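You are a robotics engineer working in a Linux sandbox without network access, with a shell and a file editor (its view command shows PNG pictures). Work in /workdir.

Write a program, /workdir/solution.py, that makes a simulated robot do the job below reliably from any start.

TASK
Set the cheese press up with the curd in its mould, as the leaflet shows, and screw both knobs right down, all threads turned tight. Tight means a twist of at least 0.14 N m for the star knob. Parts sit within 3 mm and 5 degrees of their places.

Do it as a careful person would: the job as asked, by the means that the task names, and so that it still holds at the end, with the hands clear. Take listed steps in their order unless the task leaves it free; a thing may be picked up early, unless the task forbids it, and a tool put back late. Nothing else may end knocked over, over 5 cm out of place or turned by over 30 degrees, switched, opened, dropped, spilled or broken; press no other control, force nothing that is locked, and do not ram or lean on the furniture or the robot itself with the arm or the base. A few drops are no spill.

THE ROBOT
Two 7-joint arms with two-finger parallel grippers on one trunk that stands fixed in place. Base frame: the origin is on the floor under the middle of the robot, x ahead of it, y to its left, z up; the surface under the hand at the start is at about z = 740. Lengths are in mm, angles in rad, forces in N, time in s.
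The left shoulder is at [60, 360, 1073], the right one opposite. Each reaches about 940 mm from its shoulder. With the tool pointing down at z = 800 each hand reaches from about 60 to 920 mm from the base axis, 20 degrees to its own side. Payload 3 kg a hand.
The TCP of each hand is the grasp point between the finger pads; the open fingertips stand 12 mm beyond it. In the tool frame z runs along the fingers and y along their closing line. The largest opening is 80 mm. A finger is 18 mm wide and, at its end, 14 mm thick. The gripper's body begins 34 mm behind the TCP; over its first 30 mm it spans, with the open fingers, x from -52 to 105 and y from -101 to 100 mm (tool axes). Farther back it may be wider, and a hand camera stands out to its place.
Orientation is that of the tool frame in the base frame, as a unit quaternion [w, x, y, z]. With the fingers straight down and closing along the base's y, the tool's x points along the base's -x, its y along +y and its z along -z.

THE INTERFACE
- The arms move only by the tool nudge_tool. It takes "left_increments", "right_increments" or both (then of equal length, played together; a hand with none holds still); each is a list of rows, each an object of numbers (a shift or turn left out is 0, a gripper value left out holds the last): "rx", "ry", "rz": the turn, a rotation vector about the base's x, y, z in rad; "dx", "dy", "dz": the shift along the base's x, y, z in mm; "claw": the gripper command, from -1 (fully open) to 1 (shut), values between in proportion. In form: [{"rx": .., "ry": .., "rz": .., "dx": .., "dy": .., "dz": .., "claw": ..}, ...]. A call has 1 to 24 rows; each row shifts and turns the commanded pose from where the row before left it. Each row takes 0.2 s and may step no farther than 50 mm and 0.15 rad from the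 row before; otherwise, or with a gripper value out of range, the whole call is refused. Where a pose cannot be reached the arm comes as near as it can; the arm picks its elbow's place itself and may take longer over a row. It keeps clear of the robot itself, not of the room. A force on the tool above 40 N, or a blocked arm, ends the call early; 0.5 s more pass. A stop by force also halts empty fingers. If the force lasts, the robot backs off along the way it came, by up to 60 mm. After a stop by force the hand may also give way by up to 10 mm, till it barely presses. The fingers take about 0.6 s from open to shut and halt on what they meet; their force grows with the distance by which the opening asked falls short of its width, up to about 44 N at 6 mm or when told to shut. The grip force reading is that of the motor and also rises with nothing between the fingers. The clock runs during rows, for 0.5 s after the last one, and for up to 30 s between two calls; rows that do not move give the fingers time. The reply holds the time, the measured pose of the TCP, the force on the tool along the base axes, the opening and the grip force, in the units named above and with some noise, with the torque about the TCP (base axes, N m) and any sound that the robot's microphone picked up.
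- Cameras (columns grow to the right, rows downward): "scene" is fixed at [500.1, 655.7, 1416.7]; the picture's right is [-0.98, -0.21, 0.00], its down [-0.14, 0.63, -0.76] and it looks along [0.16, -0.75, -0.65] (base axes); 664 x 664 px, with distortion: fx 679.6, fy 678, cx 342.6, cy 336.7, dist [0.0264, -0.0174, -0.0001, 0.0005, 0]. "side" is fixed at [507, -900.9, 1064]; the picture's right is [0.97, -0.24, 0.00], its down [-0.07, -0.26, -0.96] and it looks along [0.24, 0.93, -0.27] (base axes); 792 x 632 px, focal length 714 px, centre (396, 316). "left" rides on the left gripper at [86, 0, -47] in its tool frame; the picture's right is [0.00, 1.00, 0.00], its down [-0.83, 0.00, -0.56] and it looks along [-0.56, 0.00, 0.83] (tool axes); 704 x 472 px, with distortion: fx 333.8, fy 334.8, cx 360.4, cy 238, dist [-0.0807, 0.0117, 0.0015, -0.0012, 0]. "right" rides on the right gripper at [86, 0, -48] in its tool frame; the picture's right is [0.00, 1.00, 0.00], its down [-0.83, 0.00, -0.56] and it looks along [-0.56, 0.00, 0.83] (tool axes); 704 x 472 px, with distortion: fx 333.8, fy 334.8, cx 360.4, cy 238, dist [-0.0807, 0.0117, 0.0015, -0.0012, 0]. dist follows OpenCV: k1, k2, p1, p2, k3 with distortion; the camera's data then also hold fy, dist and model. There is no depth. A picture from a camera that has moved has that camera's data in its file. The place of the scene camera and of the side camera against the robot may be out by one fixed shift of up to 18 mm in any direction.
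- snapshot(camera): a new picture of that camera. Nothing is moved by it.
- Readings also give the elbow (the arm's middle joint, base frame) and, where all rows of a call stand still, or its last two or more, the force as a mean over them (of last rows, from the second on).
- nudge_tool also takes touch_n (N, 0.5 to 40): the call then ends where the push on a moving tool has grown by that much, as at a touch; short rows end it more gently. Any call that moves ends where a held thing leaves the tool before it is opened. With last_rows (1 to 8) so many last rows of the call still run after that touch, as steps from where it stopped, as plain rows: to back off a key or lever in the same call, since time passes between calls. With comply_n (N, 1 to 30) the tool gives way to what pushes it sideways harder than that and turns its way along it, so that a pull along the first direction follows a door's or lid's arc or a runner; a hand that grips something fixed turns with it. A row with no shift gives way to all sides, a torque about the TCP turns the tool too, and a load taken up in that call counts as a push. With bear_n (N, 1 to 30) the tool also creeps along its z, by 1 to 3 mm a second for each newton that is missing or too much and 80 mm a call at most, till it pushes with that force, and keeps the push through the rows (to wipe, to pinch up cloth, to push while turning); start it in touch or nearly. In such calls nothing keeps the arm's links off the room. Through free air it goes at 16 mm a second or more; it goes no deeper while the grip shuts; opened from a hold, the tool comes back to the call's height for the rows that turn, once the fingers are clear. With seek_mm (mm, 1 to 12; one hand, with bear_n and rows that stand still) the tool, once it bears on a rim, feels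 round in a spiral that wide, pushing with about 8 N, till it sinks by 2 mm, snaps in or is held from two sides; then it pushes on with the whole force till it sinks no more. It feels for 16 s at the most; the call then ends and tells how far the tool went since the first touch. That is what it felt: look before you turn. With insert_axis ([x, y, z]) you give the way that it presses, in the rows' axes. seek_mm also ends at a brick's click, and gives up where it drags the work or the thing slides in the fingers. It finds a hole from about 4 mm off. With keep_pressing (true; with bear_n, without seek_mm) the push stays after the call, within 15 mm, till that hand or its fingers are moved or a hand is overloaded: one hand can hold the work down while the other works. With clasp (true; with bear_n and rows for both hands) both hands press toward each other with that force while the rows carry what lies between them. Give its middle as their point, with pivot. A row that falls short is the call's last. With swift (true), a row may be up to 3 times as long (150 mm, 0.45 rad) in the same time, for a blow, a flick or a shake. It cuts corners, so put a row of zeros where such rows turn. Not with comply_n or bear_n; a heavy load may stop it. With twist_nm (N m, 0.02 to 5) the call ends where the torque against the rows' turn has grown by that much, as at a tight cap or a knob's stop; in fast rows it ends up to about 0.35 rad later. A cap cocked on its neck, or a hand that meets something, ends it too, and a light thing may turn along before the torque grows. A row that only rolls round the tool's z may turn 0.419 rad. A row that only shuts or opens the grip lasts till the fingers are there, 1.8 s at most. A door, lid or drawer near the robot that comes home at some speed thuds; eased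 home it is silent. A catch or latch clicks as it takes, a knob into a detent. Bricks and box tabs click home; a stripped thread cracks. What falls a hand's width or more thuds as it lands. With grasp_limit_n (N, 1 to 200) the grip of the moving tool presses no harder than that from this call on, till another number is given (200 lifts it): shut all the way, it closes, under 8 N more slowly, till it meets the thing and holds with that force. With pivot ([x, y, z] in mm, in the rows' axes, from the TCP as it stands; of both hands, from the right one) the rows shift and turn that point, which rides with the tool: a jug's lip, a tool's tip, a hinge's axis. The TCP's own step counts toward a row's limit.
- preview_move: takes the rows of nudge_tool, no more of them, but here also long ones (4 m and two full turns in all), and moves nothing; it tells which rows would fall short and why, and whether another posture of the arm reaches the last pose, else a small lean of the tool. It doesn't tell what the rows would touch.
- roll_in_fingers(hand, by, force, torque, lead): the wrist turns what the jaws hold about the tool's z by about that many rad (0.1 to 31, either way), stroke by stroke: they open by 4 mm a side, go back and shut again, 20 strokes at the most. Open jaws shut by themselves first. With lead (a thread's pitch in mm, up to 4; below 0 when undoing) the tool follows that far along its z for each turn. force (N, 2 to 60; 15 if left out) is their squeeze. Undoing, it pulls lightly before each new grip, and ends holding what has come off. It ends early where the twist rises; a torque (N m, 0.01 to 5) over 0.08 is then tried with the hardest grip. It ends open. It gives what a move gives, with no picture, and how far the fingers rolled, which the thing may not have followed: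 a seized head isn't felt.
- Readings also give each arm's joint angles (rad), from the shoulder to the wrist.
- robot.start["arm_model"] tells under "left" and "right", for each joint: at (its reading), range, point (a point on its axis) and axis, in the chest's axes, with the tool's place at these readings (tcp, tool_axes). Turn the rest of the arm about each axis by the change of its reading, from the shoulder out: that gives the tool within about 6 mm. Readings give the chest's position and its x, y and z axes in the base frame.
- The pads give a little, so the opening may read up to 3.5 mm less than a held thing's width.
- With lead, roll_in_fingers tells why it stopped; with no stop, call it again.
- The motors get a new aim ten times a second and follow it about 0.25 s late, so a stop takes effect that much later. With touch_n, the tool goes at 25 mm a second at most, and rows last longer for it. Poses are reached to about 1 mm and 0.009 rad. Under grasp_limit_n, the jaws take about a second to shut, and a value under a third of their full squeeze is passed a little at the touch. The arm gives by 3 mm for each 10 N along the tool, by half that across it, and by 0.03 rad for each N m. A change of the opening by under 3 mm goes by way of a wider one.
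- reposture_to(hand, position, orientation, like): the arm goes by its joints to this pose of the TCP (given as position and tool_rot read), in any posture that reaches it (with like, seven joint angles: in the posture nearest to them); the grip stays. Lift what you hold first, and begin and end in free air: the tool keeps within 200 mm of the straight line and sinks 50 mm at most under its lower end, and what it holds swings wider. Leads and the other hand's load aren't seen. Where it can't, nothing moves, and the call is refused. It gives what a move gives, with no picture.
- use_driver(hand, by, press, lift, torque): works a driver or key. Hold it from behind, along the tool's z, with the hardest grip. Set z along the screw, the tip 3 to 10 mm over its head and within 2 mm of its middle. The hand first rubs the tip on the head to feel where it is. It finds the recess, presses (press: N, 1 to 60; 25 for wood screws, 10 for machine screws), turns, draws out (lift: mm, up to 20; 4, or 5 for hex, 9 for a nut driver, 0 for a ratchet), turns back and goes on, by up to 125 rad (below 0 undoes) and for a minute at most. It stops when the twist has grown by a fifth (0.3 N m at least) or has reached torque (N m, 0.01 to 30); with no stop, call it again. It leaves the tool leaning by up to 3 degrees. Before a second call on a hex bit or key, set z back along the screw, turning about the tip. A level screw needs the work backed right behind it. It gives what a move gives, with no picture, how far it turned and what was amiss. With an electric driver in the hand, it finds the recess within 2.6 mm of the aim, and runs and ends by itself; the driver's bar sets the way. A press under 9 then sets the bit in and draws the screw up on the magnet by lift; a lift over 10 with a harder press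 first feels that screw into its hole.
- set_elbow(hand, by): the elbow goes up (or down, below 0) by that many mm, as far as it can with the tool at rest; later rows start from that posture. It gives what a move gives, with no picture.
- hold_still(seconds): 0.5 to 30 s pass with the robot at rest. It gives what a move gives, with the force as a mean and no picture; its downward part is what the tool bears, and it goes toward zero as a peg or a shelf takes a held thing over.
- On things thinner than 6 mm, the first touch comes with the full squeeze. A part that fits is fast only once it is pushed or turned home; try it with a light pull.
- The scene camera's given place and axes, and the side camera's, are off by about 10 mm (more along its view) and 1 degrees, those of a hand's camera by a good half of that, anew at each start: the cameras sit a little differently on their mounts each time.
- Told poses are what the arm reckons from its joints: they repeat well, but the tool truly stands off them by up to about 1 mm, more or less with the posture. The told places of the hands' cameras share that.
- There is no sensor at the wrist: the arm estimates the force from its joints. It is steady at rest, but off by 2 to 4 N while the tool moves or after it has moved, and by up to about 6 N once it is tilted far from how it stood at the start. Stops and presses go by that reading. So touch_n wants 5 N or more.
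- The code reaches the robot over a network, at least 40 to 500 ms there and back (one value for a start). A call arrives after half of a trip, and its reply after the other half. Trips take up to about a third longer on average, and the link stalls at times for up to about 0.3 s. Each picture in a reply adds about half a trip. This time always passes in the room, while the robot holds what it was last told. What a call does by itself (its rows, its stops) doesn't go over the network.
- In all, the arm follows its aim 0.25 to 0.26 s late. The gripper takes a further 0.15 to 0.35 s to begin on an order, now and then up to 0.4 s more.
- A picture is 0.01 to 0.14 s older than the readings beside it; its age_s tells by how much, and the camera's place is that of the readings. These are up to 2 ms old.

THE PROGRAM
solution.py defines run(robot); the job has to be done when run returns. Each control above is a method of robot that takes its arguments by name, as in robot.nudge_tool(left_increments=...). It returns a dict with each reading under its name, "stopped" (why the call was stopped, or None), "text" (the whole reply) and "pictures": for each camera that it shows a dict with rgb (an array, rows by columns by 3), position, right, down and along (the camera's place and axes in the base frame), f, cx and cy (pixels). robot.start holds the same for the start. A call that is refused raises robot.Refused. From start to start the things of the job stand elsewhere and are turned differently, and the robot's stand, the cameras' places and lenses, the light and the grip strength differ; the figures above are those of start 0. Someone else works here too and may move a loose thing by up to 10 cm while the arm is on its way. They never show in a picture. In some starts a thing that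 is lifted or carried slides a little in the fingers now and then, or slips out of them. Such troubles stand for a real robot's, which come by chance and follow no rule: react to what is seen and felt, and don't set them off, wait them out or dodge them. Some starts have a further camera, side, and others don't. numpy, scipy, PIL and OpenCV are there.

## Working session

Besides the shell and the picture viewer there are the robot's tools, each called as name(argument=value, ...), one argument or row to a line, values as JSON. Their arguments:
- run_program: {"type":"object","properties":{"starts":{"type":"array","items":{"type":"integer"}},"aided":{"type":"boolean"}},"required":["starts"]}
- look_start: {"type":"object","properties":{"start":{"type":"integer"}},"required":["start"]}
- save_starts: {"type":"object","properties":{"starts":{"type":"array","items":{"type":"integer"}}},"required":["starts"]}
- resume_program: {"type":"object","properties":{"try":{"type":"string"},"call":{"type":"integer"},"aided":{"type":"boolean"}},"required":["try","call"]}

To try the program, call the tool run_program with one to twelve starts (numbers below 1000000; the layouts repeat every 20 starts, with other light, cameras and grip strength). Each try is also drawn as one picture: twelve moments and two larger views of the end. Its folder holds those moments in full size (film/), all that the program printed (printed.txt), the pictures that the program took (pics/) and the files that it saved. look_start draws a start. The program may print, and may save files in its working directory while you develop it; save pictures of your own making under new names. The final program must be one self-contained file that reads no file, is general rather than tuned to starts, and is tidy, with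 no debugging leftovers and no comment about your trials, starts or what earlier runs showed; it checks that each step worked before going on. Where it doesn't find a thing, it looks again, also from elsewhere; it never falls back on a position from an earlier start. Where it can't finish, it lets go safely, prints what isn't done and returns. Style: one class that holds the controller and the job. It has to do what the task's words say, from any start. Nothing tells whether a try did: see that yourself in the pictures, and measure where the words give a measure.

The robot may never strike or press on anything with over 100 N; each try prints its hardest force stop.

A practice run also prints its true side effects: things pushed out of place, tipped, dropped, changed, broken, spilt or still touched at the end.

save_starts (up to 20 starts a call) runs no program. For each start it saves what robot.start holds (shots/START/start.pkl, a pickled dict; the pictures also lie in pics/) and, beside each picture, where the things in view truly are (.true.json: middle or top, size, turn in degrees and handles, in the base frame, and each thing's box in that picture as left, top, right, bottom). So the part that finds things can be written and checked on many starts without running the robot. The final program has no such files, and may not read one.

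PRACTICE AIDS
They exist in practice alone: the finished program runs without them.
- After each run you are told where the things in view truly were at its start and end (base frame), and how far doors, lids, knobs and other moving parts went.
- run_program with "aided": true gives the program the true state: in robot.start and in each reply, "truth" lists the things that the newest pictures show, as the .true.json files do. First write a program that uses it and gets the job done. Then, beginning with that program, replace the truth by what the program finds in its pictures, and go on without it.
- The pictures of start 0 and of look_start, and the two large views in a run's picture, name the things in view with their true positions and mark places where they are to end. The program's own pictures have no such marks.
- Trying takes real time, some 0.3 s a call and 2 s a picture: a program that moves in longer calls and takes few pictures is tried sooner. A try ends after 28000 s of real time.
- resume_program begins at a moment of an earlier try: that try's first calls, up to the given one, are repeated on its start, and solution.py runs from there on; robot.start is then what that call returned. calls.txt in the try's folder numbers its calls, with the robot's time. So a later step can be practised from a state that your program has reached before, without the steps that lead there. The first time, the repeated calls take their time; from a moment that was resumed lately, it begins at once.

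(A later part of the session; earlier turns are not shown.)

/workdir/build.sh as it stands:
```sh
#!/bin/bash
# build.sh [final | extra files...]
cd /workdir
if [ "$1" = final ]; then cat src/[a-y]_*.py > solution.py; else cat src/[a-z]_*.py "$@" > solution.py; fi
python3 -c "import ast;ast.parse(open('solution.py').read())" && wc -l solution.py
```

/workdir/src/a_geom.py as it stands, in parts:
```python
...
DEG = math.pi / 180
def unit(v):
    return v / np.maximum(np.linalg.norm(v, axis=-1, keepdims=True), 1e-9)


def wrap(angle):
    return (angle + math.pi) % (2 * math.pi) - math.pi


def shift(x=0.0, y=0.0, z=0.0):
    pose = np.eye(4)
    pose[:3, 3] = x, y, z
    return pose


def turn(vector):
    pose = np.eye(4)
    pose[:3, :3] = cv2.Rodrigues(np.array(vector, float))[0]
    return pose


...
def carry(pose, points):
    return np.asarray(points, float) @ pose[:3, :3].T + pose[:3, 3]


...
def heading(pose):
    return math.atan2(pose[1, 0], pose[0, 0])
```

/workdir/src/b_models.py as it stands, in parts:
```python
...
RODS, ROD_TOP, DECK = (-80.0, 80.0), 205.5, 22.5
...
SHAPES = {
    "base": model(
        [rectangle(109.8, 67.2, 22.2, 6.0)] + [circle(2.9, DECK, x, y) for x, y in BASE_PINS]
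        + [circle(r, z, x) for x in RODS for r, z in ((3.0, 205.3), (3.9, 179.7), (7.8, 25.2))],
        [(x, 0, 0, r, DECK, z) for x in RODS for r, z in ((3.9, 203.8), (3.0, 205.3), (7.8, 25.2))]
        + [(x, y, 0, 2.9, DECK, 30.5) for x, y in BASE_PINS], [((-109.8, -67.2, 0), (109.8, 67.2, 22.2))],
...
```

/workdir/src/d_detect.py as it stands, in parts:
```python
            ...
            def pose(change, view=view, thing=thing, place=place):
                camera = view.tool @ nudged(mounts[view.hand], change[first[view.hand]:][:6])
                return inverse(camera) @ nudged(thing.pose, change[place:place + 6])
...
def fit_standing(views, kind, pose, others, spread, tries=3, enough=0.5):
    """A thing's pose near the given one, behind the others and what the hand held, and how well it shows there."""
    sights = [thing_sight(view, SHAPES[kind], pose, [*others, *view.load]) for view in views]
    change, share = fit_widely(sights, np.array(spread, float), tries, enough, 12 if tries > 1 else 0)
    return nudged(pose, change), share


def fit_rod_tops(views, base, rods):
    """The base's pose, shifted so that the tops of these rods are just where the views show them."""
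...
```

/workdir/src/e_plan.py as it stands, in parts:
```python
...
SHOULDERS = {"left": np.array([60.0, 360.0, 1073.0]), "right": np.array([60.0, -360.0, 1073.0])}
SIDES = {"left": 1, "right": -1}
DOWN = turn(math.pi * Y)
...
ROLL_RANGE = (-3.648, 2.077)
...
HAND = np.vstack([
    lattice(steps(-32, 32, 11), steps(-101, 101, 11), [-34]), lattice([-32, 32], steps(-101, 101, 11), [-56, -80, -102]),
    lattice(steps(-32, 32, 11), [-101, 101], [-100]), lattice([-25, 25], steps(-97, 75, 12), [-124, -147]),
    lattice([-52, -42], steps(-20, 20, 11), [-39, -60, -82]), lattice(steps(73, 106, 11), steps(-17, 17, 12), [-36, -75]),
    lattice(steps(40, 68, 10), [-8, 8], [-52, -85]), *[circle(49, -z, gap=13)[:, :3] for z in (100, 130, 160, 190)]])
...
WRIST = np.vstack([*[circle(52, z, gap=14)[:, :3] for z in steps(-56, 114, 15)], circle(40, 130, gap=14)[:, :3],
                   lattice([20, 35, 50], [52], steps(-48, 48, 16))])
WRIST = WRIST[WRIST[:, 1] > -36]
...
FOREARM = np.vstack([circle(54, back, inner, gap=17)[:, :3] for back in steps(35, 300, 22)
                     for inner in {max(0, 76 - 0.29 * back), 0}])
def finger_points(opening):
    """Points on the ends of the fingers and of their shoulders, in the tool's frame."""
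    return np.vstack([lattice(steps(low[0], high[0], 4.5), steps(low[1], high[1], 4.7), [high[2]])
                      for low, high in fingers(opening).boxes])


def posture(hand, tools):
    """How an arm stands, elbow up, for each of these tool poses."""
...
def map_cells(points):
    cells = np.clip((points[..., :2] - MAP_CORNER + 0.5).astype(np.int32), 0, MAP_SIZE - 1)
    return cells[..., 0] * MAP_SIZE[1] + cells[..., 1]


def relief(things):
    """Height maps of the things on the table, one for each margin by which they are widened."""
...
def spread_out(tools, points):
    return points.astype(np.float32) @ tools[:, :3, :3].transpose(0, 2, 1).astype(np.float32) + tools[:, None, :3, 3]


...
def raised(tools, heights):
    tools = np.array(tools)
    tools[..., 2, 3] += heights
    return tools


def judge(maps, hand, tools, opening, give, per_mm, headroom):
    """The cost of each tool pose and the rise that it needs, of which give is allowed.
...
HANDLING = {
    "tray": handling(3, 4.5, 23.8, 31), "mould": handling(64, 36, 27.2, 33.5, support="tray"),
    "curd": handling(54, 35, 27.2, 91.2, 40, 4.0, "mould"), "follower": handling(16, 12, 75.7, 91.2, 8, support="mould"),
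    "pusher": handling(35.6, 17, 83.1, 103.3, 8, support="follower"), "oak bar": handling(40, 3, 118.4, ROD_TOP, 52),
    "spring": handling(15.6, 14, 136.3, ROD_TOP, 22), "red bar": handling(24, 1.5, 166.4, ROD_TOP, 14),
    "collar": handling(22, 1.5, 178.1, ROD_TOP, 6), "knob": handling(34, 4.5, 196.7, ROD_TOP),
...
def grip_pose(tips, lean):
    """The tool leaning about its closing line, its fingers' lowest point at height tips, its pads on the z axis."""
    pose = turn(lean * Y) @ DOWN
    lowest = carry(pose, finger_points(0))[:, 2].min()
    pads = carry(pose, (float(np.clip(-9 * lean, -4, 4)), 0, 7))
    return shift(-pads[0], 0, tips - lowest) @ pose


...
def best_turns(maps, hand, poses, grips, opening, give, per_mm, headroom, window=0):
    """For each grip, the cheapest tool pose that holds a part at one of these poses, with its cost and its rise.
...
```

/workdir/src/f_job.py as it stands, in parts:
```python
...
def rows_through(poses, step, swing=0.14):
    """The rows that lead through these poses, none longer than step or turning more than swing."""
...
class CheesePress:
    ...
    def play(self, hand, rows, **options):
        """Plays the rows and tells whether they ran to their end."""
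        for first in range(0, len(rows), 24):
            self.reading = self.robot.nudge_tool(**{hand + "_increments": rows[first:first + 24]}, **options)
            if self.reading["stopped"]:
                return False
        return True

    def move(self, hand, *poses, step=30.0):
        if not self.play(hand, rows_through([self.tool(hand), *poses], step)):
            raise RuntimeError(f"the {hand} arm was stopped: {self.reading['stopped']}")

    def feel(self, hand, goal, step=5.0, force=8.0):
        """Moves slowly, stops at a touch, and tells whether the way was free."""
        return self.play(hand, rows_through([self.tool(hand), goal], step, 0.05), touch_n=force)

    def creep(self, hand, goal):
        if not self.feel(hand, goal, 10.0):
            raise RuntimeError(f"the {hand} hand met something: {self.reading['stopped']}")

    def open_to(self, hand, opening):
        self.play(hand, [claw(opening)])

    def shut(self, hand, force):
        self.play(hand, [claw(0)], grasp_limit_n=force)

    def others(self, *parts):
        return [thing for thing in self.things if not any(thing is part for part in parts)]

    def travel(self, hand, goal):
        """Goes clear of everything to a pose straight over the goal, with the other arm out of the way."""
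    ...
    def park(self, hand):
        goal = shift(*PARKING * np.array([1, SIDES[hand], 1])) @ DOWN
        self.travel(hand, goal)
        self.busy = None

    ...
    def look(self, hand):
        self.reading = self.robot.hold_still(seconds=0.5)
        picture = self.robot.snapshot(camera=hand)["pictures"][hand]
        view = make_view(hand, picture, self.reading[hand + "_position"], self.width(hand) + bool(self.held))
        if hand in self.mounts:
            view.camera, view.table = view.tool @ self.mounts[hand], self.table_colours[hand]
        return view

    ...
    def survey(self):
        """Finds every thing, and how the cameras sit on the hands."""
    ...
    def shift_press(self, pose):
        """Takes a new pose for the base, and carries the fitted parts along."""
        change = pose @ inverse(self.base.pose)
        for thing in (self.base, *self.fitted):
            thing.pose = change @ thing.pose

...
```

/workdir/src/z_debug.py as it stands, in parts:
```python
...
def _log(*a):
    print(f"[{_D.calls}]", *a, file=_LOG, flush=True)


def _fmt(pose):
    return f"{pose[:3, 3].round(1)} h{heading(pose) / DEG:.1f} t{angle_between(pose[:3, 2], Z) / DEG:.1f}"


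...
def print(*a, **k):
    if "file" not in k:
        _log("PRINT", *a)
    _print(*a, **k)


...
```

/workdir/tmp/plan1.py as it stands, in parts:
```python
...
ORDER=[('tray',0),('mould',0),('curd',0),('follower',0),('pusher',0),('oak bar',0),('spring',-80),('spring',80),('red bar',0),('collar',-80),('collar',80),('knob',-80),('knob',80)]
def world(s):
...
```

```bash
cd /workdir && cat > tmp/diag.py <<'E'
from plan1 import *
def stage(s,upto):
    O,bare=world(s); base=[t for t in O if t.kind=='base'][0]; done=[]
    for i,(k,x) in enumerate(ORDER):
        seat=base.pose@shift(x,0,HANDLING[k].seat)
        part=min([t for t in O if t.kind==k and not any(t is d for d in done)],key=lambda t:np.linalg.norm(t.pose[:2,3]-seat[:2,3]))
        if i==upto: return O,bare,base,part,seat
        part.pose=seat; done.append(part)
def parts_of(maps,hand,tools,opening):
    arm=posture(hand,tools)
    frames=[np.stack([*axes,arm.wrist],2) for axes in ((arm.ahead,tools[:,:3,2],arm.inner),(arm.inner,np.cross(arm.forearm,arm.inner),-arm.forearm))]
    G=[(spread_out(tools,finger_points(opening)),1,0),(spread_out(tools,HAND),3,1),(spread_out(frames[0],WRIST),4,2),(spread_out(frames[1],FOREARM),4,2)]
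    return np.array([(maps[l][map_cells(p)]-p[...,2]).max(1)+g for p,g,l in G]).T
def dense(maps,kind,pose,opening,give,top=2):
    G=[];how=HANDLING[kind]
    if kind.endswith('bar'):
        for al,le,sk,tu in itertools.product(range(-84,85,12),range(-48,49,6),range(-48,49,8),(0,180)): G.append((turn(tu*DEG*Z)@shift(al)@turn(sk*DEG*Z)@grip_pose(how.tips,le*DEG),(al,le,sk,tu)))
    elif kind=='tray':
        for a,sd,le in itertools.product(range(-70,251,5),(-1,1),range(-42,43,6)): G.append((turn(a*DEG*Z)@shift(50.5)@turn(sd*math.pi/2*Z)@grip_pose(how.tips,le*DEG),(a,sd,le)))
        for sd,le in itertools.product((-1,1),range(-42,43,6)): G.append((shift(0,-63)@turn(sd*math.pi/2*Z)@grip_pose(1.5,le*DEG),('spout',sd,le)))
    else:
        for le,tu in itertools.product(range(-57,58,3),range(0,360,5)): G.append((turn(tu*DEG*Z)@grip_pose(how.tips,le*DEG),(le,tu)))
    T=pose@np.array([g for g,_ in G])
    for hand in SIDES:
        arm=posture(hand,T); ok=np.flatnonzero((arm.stretch<730)&(np.minimum(arm.roll-ROLL_RANGE[0],ROLL_RANGE[1]-arm.roll)>0.1))
        if not len(ok): print('   ',hand,'out of reach',arm.stretch.min().round()); continue
        N=np.vstack([parts_of(maps,hand,T[c],opening) for c in np.array_split(ok,len(ok)//300+1)])
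        v=np.maximum(N.max(1)-give,0)+np.maximum(arm.stretch[ok]-700,0)*0.1+np.maximum(arm.stretch[ok]-716,0)*2+0.01*np.array([abs(G[i][1][2]) if kind.endswith('bar') else 0 for i in ok])*10
        for j in np.argsort(v)[:top]: print('   ',hand,G[ok[j]][1],'stretch %.0f'%arm.stretch[ok[j]],'needs',N[j].round(0),'give',give,'nfree',(v<1.7).sum())
if __name__=='__main__':
  for s,i in [(2,5),(14,5),(18,5),(19,5),(4,4),(6,4),(17,4),(8,6),(11,6),(15,7),(14,9),(17,9),(16,0)]:
    O,bare,base,part,seat=stage(s,i); k=part.kind; print(s,k,part.pose[:3,3].round())
    op=80 if k.endswith('bar') else HANDLING[k].width+10
    dense(relief(O),k,part.pose,op,SHAPES[k].height-HANDLING[k].tips-4.5,1)
    if k=='tray': print(' seat'); dense(relief([t for t in O if t is not part]),k,seat,10,5,4); dense(relief([t for t in O if t is not part]),k,seat,29,5,2)
E
python3 tmp/diag.py
```

```text
2 oak bar [ 947. -380.  740.]
    left out of reach 963.0
    right (84, 48, -24, 0) stretch 713 needs [   6.   -1.  -79. -129.] give 10.2 nfree 0
14 oak bar [ 883. -175.  747.]
    left out of reach 790.0
    right (84, 48, -24, 180) stretch 698 needs [  -2.  -10. -109. -164.] give 10.2 nfree 0
18 oak bar [ 886. -510.  747.]
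    left out of reach 993.0
    right (72, 48, -32, 0) stretch 705 needs [  -8.  -11. -101. -149.] give 10.2 nfree 0
19 oak bar [ 889. -350.  745.]
    left out of reach 867.0
    right (-72, 48, 48, 0) stretch 699 needs [   6.    7.  -58. -108.] give 10.2 nfree 0
4 pusher [877. -45. 740.]
    left out of reach 733.0
    right (57, 290) stretch 715 needs [ -16.   32.   34. -106.] give 13.5 nfree 0
6 pusher [ 878. -136.  740.]
    left out of reach 776.0
    right (-51, 210) stretch 708 needs [  -3.   43.   30. -132.] give 13.5 nfree 0
17 pusher [877.  32. 740.]
    left (45, 10) stretch 708 needs [-16.  30. -28. -75.] give 13.5 nfree 0
    right (51, 45) stretch 728 needs [-16.  65.  25. -62.] give 13.5 nfree 0
8 spring [865. -92. 740.]
    left out of reach 745.0
    right (42, 130) stretch 701 needs [ -13.   17.   -1. -103.] give 11.5 nfree 0
11 spring [ 859. -227.  740.]
    left out of reach 810.0
    right (54, 45) stretch 684 needs [ -13.    3.  -81. -150.] give 11.5 nfree 40
15 spring [873.  33. 740.]
    left (33, 100) stretch 712 needs [-13.  54.  72.  66.] give 11.5 nfree 0
    right (-51, 315) stretch 727 needs [-13.  87.  20. -40.] give 11.5 nfree 0
14 collar [877.  59. 740.]
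    left (30, 290) stretch 716 needs [  -1.   76.   78. -123.] give 3.0 nfree 0
    right out of reach 744.0
17 collar [ 788. -181.  740.]
    left out of reach 734.0
    right (-18, 100) stretch 668 needs [  -0.   -6.  -14. -188.] give 3.0 nfree 13
16 tray [808. 263. 748.]
    left (50, -1, 18) stretch 685 needs [   4.  -21. -152. -162.] give 8.100000000000001 nfree 636
    right out of reach 781.0
 seat
    left (-40, 1, -18) stretch 692 needs [  -5.  -34. -128. -185.] give 5 nfree 103
    left (-40, 1, -24) stretch 678 needs [  -5.  -29. -112. -174.] give 5 nfree 103
    left (-40, 1, -30) stretch 667 needs [  -5.  -17.  -94. -160.] give 5 nfree 103
    left (-40, 1, -36) stretch 658 needs [  -5.   -6.  -81. -141.] give 5 nfree 103
    right ('spout', 1, 12) stretch 685 needs [   4.  -38. -169. -230.] give 5 nfree 108
    right ('spout', 1, -24) stretch 590 needs [   3.  -26. -116. -180.] give 5 nfree 108
    right ('spout', 1, -18) stretch 596 needs [   4.  -35. -139. -195.] give 5 nfree 108
    right ('spout', 1, -12) stretch 610 needs [   5.  -41. -160. -209.] give 5 nfree 108
    left ('spout', 1, -12) stretch 670 needs [   5.  -41. -144. -197.] give 5 nfree 93
    left (-40, 1, -24) stretch 678 needs [  -5.  -29. -112. -174.] give 5 nfree 93
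    right ('spout', 1, -30) stretch 630 needs [   4.  -14. -123. -192.] give 5 nfree 101
    right (-65, 1, -12) stretch 650 needs [  -5.  -34. -147. -212.] give 5 nfree 101
```

```bash
cd /workdir && cat > tmp/diag2.py <<'E'
from diag import *
for s in (2,14,18,19):
    O,bare,base,part,seat=stage(s,5); maps=relief(O); print(s,_fmt(part.pose) if 0 else part.pose[:3,3].round(),part.pose[:3,2].round(2))
    G=[(turn(tu*DEG*Z)@shift(al)@turn(sk*DEG*Z)@grip_pose(3,le*DEG),(al,le,sk,tu)) for al,le,sk,tu in itertools.product(range(-84,85,12),range(-54,55,6),range(-48,49,8),(0,180))]
    T=part.pose@np.array([g for g,_ in G]); P=np.array([p for _,p in G])
    arm=posture('right',T); ok=np.flatnonzero((arm.stretch<716)&(np.minimum(arm.roll-ROLL_RANGE[0],ROLL_RANGE[1]-arm.roll)>0.1))
    N=parts_of(maps,'right',T[ok],80).max(1)
    for sk in range(0,49,8):
        row=''
        for al in (0,24,48,72,84):
            c=[(arm.stretch[i]+2*max(n,0),arm.stretch[i],n,P[i]) for i,n in zip(ok,N) if abs(P[i,2])==sk and abs(P[i,0])==al and n<9]
            if c: b=min(c,key=lambda e:e[0]); row+=f" al{al}: st{b[1]:.0f} n{b[2]:.0f} le{b[3][1]} |"
        if row: print('  skew',sk,row)
E
python3 tmp/diag2.py
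```

```text
2 [ 947. -380.  740.] [0. 0. 1.]
  skew 24  al72: st714 n5 le48 | al84: st713 n6 le48 |
  skew 32  al48: st715 n0 le42 | al72: st708 n-1 le48 | al84: st706 n5 le48 |
  skew 40  al48: st710 n0 le42 | al72: st704 n-1 le48 | al84: st701 n-1 le48 |
14 [ 883. -175.  747.] [ 0.19 -0.    0.98]
  skew 16  al72: st710 n-1 le54 | al84: st709 n-2 le54 |
  skew 24  al48: st709 n1 le42 | al72: st696 n-2 le54 | al84: st695 n-2 le54 |
  skew 32  al24: st712 n0 le-36 | al48: st699 n1 le42 | al72: st686 n-3 le54 | al84: st684 n-3 le54 |
  skew 40  al0: st697 n7 le48 | al24: st704 n-2 le-36 | al48: st686 n6 le48 | al72: st679 n-4 le54 | al84: st677 n-4 le54 |
  skew 48  al24: st687 n8 le48 | al48: st681 n6 le48 | al72: st678 n7 le54 | al84: st675 n6 le54 |
18 [ 886. -510.  747.] [ 0.14 -0.01  0.99]
  skew 32  al48: st710 n1 le42 | al72: st703 n-7 le54 | al84: st703 n-8 le54 |
  skew 40  al0: st703 n3 le42 | al24: st701 n3 le42 | al48: st700 n1 le42 | al72: st694 n0 le48 | al84: st692 n-9 le54 |
  skew 48  al0: st692 n8 le48 | al24: st689 n8 le48 | al48: st688 n8 le48 | al72: st685 n7 le54 | al84: st684 n7 le54 |
19 [ 889. -350.  745.] [ 0.24 -0.    0.97]
  skew 40  al0: st713 n7 le48 | al24: st711 n7 le48 | al48: st710 n7 le48 | al72: st716 n3 le42 | al84: st716 n3 le42 |
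  skew 48  al0: st701 n7 le48 | al24: st700 n8 le48 | al48: st699 n8 le48 | al72: st706 n2 le42 | al84: st699 n6 le48 |
```

```bash
cd /workdir && cat > tmp/e4.py <<'E'


def _say(job, hand, tag):
    r = job.reading
    a = posture(hand, job.tool(hand)[None])
    _log(tag, r[hand + "_position"], "F", r[hand + "_contact_force"], "T", r[hand + "_ft_torque"], "w", r[hand + "_grip_width"], r[hand + "_grip_force"],
         "q", r[hand + "_joint angles"], f"model roll {a.roll[0]:.2f} st {a.stretch[0]:.0f}", r["stopped"])


def _tow(job, x, d):
    hand = "right"
    base = job.base
    top = carry(base.pose, (x, 0, 0))
    maps = relief(job.others(base))
    grips = np.array([grip_pose(ROD_TOP - 20, l * DEG) for l in (-12, 0, 12)])
    w = best_turns(maps, hand, np.array([shift(*top) @ turn((heading(base.pose) + a) * Z) for a in (0, math.pi)]), grips, 30, 0, 0, 30)
    tool = w.tools[w.costs.argmin()]
    job.travel(hand, raised(tool, 60))
    _say(job, hand, "arrived")
    job.reading = job.robot.set_elbow(hand=hand, by=200)
    _say(job, hand, "elbow up")
    job.open_to(hand, 30)
    job.creep(hand, raised(tool, 45))
    v = [job.look(hand)]
    old = base.pose
    job.shift_press(fit_rod_tops(v, fit_standing(v, "base", base.pose, [], [1.5, 1.5, 0.7, 0.001, 0.001, 0.01])[0], [x])[0])
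    tool = base.pose @ inverse(old) @ tool
    job.creep(hand, tool)
    job.reading = job.robot.hold_still(seconds=1)
    _say(job, hand, "open")
    job.shut(hand, 200)
    job.reading = job.robot.hold_still(seconds=1)
    _say(job, hand, "shut")
    for k in range(5):
        job.play(hand, [{"dz": 1.0}] * 2)
        job.reading = job.robot.hold_still(seconds=1)
        _say(job, hand, f"lift {2 * k + 2}")
    job.look(hand)
    g = carry(base.pose, (x, 0, 0))[:2]
    t = carry(base.pose, (x - math.copysign(210, x), 0, 0))[:2]
    a0 = math.atan2(*(g - t)[::-1])
    poses, start = [], job.tool(hand)
    for k in range(1, 21):
        gk = g + np.array(d) * k / 20
        t = gk - 210 * unit(gk - t)
        a = wrap(math.atan2(*(gk - t)[::-1]) - a0)
        change = shift(*gk) @ turn(a * Z) @ shift(*-g)
        poses.append(change @ start)
    for half in (poses[:10], poses[10:]):
        job.play(hand, rows_through([job.tool(hand), *half], 6))
        _say(job, hand, "towed")
    job.play(hand, [{"dz": -2.0}] * 5)
    _say(job, hand, "down")
    job.open_to(hand, 30)
    job.move(hand, raised(job.tool(hand), 50), step=12)
    v = [job.look(hand)]
    pose, share = fit_standing(v, "base", change @ base.pose, [], [6, 6, 0.7, 0.001, 0.001, 0.08], 30, 0.7)
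    _log("predicted", _fmt(change @ base.pose), "found", _fmt(pose), share)
    base.pose = pose


def _drag(job, along, d):
    hand = "right"
    bar = next(t for t in job.things if t.kind == "oak bar")
    p = min((carry(bar.pose, (s * along, 0, 17.7)) for s in (-1, 1)), key=lambda p: p[0]) - (6, 0, 0)
    b = math.atan2(*(p - SHOULDERS[hand])[1::-1])
    tools = np.array([shift(*p) @ turn((b + a) * Z) @ grip_pose(0, l * DEG) for l in range(-48, 49, 6) for a in (0, math.pi)])
    cost = judge(relief(job.others(bar)), hand, tools, 2, 0, 0, 40)[0]
    tool = tools[cost.argmin()]
    _log("drag cost", cost.min(), _fmt(tool))
    job.travel(hand, raised(tool, 50))
    _say(job, hand, "arrived")
    job.reading = job.robot.set_elbow(hand=hand, by=200)
    _say(job, hand, "elbow up")
    job.open_to(hand, 30 if along == 0 else 4)
    job.creep(hand, raised(tool, 30))
    job.look(hand)
    job.feel(hand, raised(tool, -12), 2.0, 6.0)
    job.reading = job.robot.hold_still(seconds=1)
    _say(job, hand, "touch")
    job.look(hand)
    job.play(hand, [{"dx": d[0] / 20, "dy": d[1] / 20}] * 20, bear_n=8, insert_axis=[0, 0, -1])
    _say(job, hand, "dragged")
    job.look(hand)
    job.move(hand, raised(job.tool(hand), 50), step=12)
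    job.open_to(hand, 80)
    job.look(hand)


def _main(job):
    job.survey()
    x, y = job.base.pose[:2, 3]
    if abs(x - 651) < 5:
        _tow(job, -80 * np.sign(job.base.pose[0, 0]), (-10, 0))
        _tow(job, 80 * np.sign(job.base.pose[0, 0]), (30, 0))
    elif abs(y + 90) < 5:
        _tow(job, 80 * np.sign(job.base.pose[1, 0]), (-50, 60))
    elif abs(y - 12) < 5:
        _drag(job, 0, (-60, 0))
    else:
        _drag(job, 70, (-70, 20))
    hand = "right"
    job.travel(hand, shift(800, -420, 900) @ turn(-15 * DEG * Y) @ DOWN)
    _say(job, hand, "far")
    job.reading = job.robot.set_elbow(hand=hand, by=200)
    _say(job, hand, "elbow up")
    job.move(hand, raised(job.tool(hand), -60))
    _say(job, hand, "lower")
    job.move(hand, shift(700, -100, 1000) @ turn(1.2 * Z) @ DOWN)
    _say(job, hand, "moved")
    job.reading = job.robot.set_elbow(hand=hand, by=200)
    _say(job, hand, "elbow up")
    _log(job.reading["text"])
    job.park(job.busy)
E
./build.sh tmp/e4.py
```

```text
1756 solution.py
```

run_program(
  starts=[24,26,39,22],
)

```text
start 24: the program ran to its end; ended at 159 s after 92 calls; force stops 0; side effects: none; picture: runs/010_start24/film.png
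truly, at the start (base frame, mm): cheese press base middle [651.0, -69.0, 843.0], turned -10.0 degrees; whey tray middle [900.0, 318.0, 754.0], turned 148.0 degrees; cheese mould middle [837.0, 171.0, 780.0], turned 157.0 degrees; fresh curd middle [678.0, 349.0, 772.0], turned -94.0 degrees; cheese follower middle [639.0, 72.0, 754.0], turned -138.0 degrees; pusher block middle [877.0, -44.0, 757.0], turned -46.0 degrees; oak pressure bar middle [738.0, -496.0, 754.0], turned -102.0 degrees; red cross bar middle [566.0, -393.0, 746.0], turned -77.0 degrees; press spring middle [844.0, -402.0, 763.0], turned -107.0 degrees; brass collar middle [846.0, -251.0, 752.0], turned -76.0 degrees; press spring middle [668.0, -226.0, 763.0], turned -116.0 degrees; brass collar middle [592.0, -193.0, 744.0], turned -180.0 degrees; star knob middle [570.0, -255.0, 749.0], turned -176.0 degrees; star knob middle [781.0, -349.0, 757.0], turned 122.0 degrees; cheese mould board middle [747.0, 262.0, 744.0], turned -94.0 degrees; orange t-shirt middle [670.0, 511.0, 751.0], its own corners (two of the hem, then the upper outer ends) [[790.0, 535.0, 753.0], [788.0, 470.0, 749.0], [702.0, 441.0, 749.0], [703.0, 584.0, 751.0]], the middle of its top edge [795.0, 514.0, 748.0], 27% lying open
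truly, at the end (base frame, mm): cheese press base middle [669.0, -68.0, 843.0], turned -9.0 degrees; whey tray middle [900.0, 318.0, 754.0], turned 148.0 degrees; cheese mould middle [837.0, 171.0, 780.0], turned 157.0 degrees; fresh curd middle [678.0, 349.0, 772.0], turned -94.0 degrees; cheese follower middle [639.0, 72.0, 754.0], turned -138.0 degrees; pusher block middle [877.0, -44.0, 757.0], turned -46.0 degrees; oak pressure bar middle [738.0, -496.0, 754.0], turned -102.0 degrees; red cross bar middle [566.0, -393.0, 746.0], turned -77.0 degrees; press spring middle [844.0, -402.0, 763.0], turned -107.0 degrees; brass collar middle [846.0, -251.0, 752.0], turned -76.0 degrees; press spring middle [668.0, -226.0, 763.0], turned -116.0 degrees; brass collar middle [592.0, -193.0, 744.0], turned -180.0 degrees; star knob middle [570.0, -255.0, 749.0], turned -176.0 degrees; star knob middle [781.0, -349.0, 757.0], turned 122.0 degrees; orange t-shirt middle [670.0, 511.0, 751.0], its own corners (two of the hem, then the upper outer ends) [[790.0, 535.0, 753.0], [788.0, 470.0, 749.0], [702.0, 441.0, 749.0], [703.0, 584.0, 751.0]], the middle of its top edge [795.0, 514.0, 748.0], 27% lying open

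start 26: the program ran to its end; ended at 132 s after 63 calls; force stops 0; side effects: none; picture: runs/010_start26/film.png
truly, at the start (base frame, mm): cheese press base middle [765.0, -90.0, 843.0], turned -90.0 degrees; whey tray middle [837.0, 251.0, 757.0], turned 6.0 degrees; cheese mould middle [866.0, 96.0, 778.0], turned -102.0 degrees; fresh curd middle [682.0, 297.0, 772.0], turned -94.0 degrees; cheese follower middle [623.0, -5.0, 754.0], turned -76.0 degrees; pusher block middle [878.0, -136.0, 757.0], turned -143.0 degrees; oak pressure bar middle [917.0, -402.0, 755.0], turned -24.0 degrees; red cross bar middle [747.0, -447.0, 754.0], turned -87.0 degrees; press spring middle [832.0, -497.0, 755.0], turned 178.0 degrees; brass collar middle [591.0, -266.0, 744.0], turned -1.0 degrees; press spring middle [593.0, -346.0, 755.0], turned -176.0 degrees; brass collar middle [648.0, -579.0, 744.0], turned 52.0 degrees; star knob middle [650.0, -266.0, 757.0], turned 84.0 degrees; star knob middle [622.0, -494.0, 749.0], turned 13.0 degrees; press spring board middle [760.0, -342.0, 750.0], turned -91.0 degrees; cheese mould board middle [752.0, 210.0, 744.0], turned -94.0 degrees
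truly, at the end (base frame, mm): cheese press base middle [731.0, -18.0, 846.0], turned -76.0 degrees; whey tray middle [837.0, 251.0, 757.0], turned 6.0 degrees; cheese mould middle [866.0, 96.0, 778.0], turned -102.0 degrees; fresh curd middle [682.0, 297.0, 772.0], turned -94.0 degrees; cheese follower middle [623.0, -5.0, 754.0], turned -76.0 degrees; pusher block middle [878.0, -136.0, 757.0], turned -143.0 degrees; oak pressure bar middle [917.0, -402.0, 755.0], turned -24.0 degrees; red cross bar middle [747.0, -447.0, 754.0], turned -87.0 degrees; press spring middle [832.0, -497.0, 755.0], turned 178.0 degrees; brass collar middle [591.0, -266.0, 744.0], turned -1.0 degrees; press spring middle [593.0, -346.0, 755.0], turned -176.0 degrees; brass collar middle [648.0, -579.0, 744.0], turned 52.0 degrees; star knob middle [650.0, -266.0, 757.0], turned 84.0 degrees; star knob middle [622.0, -494.0, 749.0], turned 13.0 degrees; orange t-shirt middle [670.0, 461.0, 751.0], its own corners (two of the hem, then the upper outer ends) [[790.0, 485.0, 753.0], [788.0, 420.0, 749.0], [702.0, 391.0, 749.0], [703.0, 534.0, 751.0]], the middle of its top edge [795.0, 464.0, 748.0], 27% lying open; press spring board middle [760.0, -342.0, 750.0], turned -91.0 degrees

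start 39: the program ran to its end; ended at 118 s after 51 calls; force stops 0; side effects: none; picture: runs/010_start39/film.png
truly, at the start (base frame, mm): cheese press base middle [759.0, 12.0, 843.0], turned 64.0 degrees; whey tray middle [914.0, 300.0, 754.0], turned 91.0 degrees; cheese mould middle [701.0, 202.0, 780.0], turned 47.0 degrees; fresh curd middle [675.0, 377.0, 772.0], turned -90.0 degrees; cheese follower middle [598.0, 282.0, 758.0], turned -4.0 degrees; pusher block middle [590.0, 63.0, 757.0], turned -76.0 degrees; oak pressure bar middle [893.0, -350.0, 754.0], turned 91.0 degrees; red cross bar middle [785.0, -265.0, 754.0], turned -90.0 degrees; press spring middle [611.0, -101.0, 755.0], turned 111.0 degrees; brass collar middle [675.0, -247.0, 752.0], turned -90.0 degrees; press spring middle [737.0, -423.0, 755.0], turned -173.0 degrees; brass collar middle [604.0, -377.0, 744.0], turned 8.0 degrees; star knob middle [570.0, -152.0, 749.0], turned -149.0 degrees; star knob middle [570.0, -285.0, 749.0], turned -109.0 degrees; cheese mould board middle [750.0, 295.0, 744.0], turned -90.0 degrees; press spring board middle [750.0, -265.0, 750.0], turned -90.0 degrees
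truly, at the end (base frame, mm): cheese press base middle [759.0, 12.0, 843.0], turned 64.0 degrees; whey tray middle [914.0, 300.0, 754.0], turned 91.0 degrees; cheese mould middle [701.0, 202.0, 780.0], turned 47.0 degrees; fresh curd middle [675.0, 377.0, 772.0], turned -90.0 degrees; cheese follower middle [598.0, 282.0, 758.0], turned -4.0 degrees; pusher block middle [590.0, 63.0, 757.0], turned -76.0 degrees; oak pressure bar middle [838.0, -350.0, 757.0], turned 90.0 degrees; red cross bar middle [785.0, -265.0, 754.0], turned -90.0 degrees; press spring middle [611.0, -101.0, 755.0], turned 111.0 degrees; brass collar middle [675.0, -247.0, 752.0], turned -90.0 degrees; press spring middle [737.0, -423.0, 755.0], turned -173.0 degrees; brass collar middle [604.0, -377.0, 744.0], turned 8.0 degrees; star knob middle [570.0, -152.0, 749.0], turned -149.0 degrees; star knob middle [570.0, -285.0, 749.0], turned -109.0 degrees; orange t-shirt middle [670.0, 561.0, 751.0], its own corners (two of the hem, then the upper outer ends) [[790.0, 585.0, 753.0], [788.0, 520.0, 749.0], [702.0, 491.0, 749.0], [703.0, 634.0, 751.0]], the middle of its top edge [795.0, 564.0, 748.0], 27% lying open

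start 22: the program ran to its end; ended at 132 s after 53 calls; force stops 0; side effects: none; picture: runs/010_start22/film.png
truly, at the start (base frame, mm): cheese press base middle [761.0, 24.0, 843.0], turned 0.0 degrees; whey tray middle [868.0, 340.0, 757.0], turned 172.0 degrees; cheese mould middle [801.0, 183.0, 780.0], turned 150.0 degrees; fresh curd middle [682.0, 343.0, 772.0], turned -87.0 degrees; cheese follower middle [673.0, 183.0, 762.0], turned 14.0 degrees; pusher block middle [624.0, -161.0, 757.0], turned 148.0 degrees; oak pressure bar middle [947.0, -379.0, 749.0], turned -115.0 degrees; red cross bar middle [785.0, -315.0, 754.0], turned -90.0 degrees; press spring middle [816.0, -110.0, 755.0], turned 129.0 degrees; brass collar middle [605.0, -40.0, 744.0], turned -111.0 degrees; press spring middle [605.0, -81.0, 755.0], turned 8.0 degrees; brass collar middle [777.0, -139.0, 744.0], turned 169.0 degrees; star knob middle [565.0, -255.0, 749.0], turned 144.0 degrees; star knob middle [650.0, -396.0, 757.0], turned -27.0 degrees; cheese mould board middle [761.0, 264.0, 744.0], turned -87.0 degrees; press spring board middle [750.0, -315.0, 750.0], turned -90.0 degrees
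truly, at the end (base frame, mm): cheese press base middle [761.0, 24.0, 843.0], turned 0.0 degrees; whey tray middle [868.0, 340.0, 757.0], turned 172.0 degrees; cheese mould middle [801.0, 183.0, 780.0], turned 150.0 degrees; fresh curd middle [682.0, 343.0, 772.0], turned -87.0 degrees; cheese follower middle [673.0, 183.0, 762.0], turned 14.0 degrees; pusher block middle [624.0, -159.0, 757.0], turned 147.0 degrees; oak pressure bar middle [910.0, -379.0, 749.0], turned -129.0 degrees; red cross bar middle [763.0, -301.0, 754.0], turned -94.0 degrees; press spring middle [816.0, -110.0, 755.0], turned 129.0 degrees; brass collar middle [605.0, -40.0, 744.0], turned -111.0 degrees; press spring middle [605.0, -81.0, 755.0], turned 8.0 degrees; brass collar middle [777.0, -139.0, 744.0], turned 169.0 degrees; star knob middle [565.0, -255.0, 749.0], turned 144.0 degrees; star knob middle [624.0, -375.0, 757.0], turned -30.0 degrees; orange t-shirt middle [670.0, 511.0, 751.0], its own corners (two of the hem, then the upper outer ends) [[790.0, 535.0, 753.0], [788.0, 470.0, 749.0], [702.0, 441.0, 749.0], [703.0, 584.0, 751.0]], the middle of its top edge [795.0, 514.0, 748.0], 27% lying open; press spring board middle [727.0, -299.0, 750.0], turned -94.0 degrees
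```

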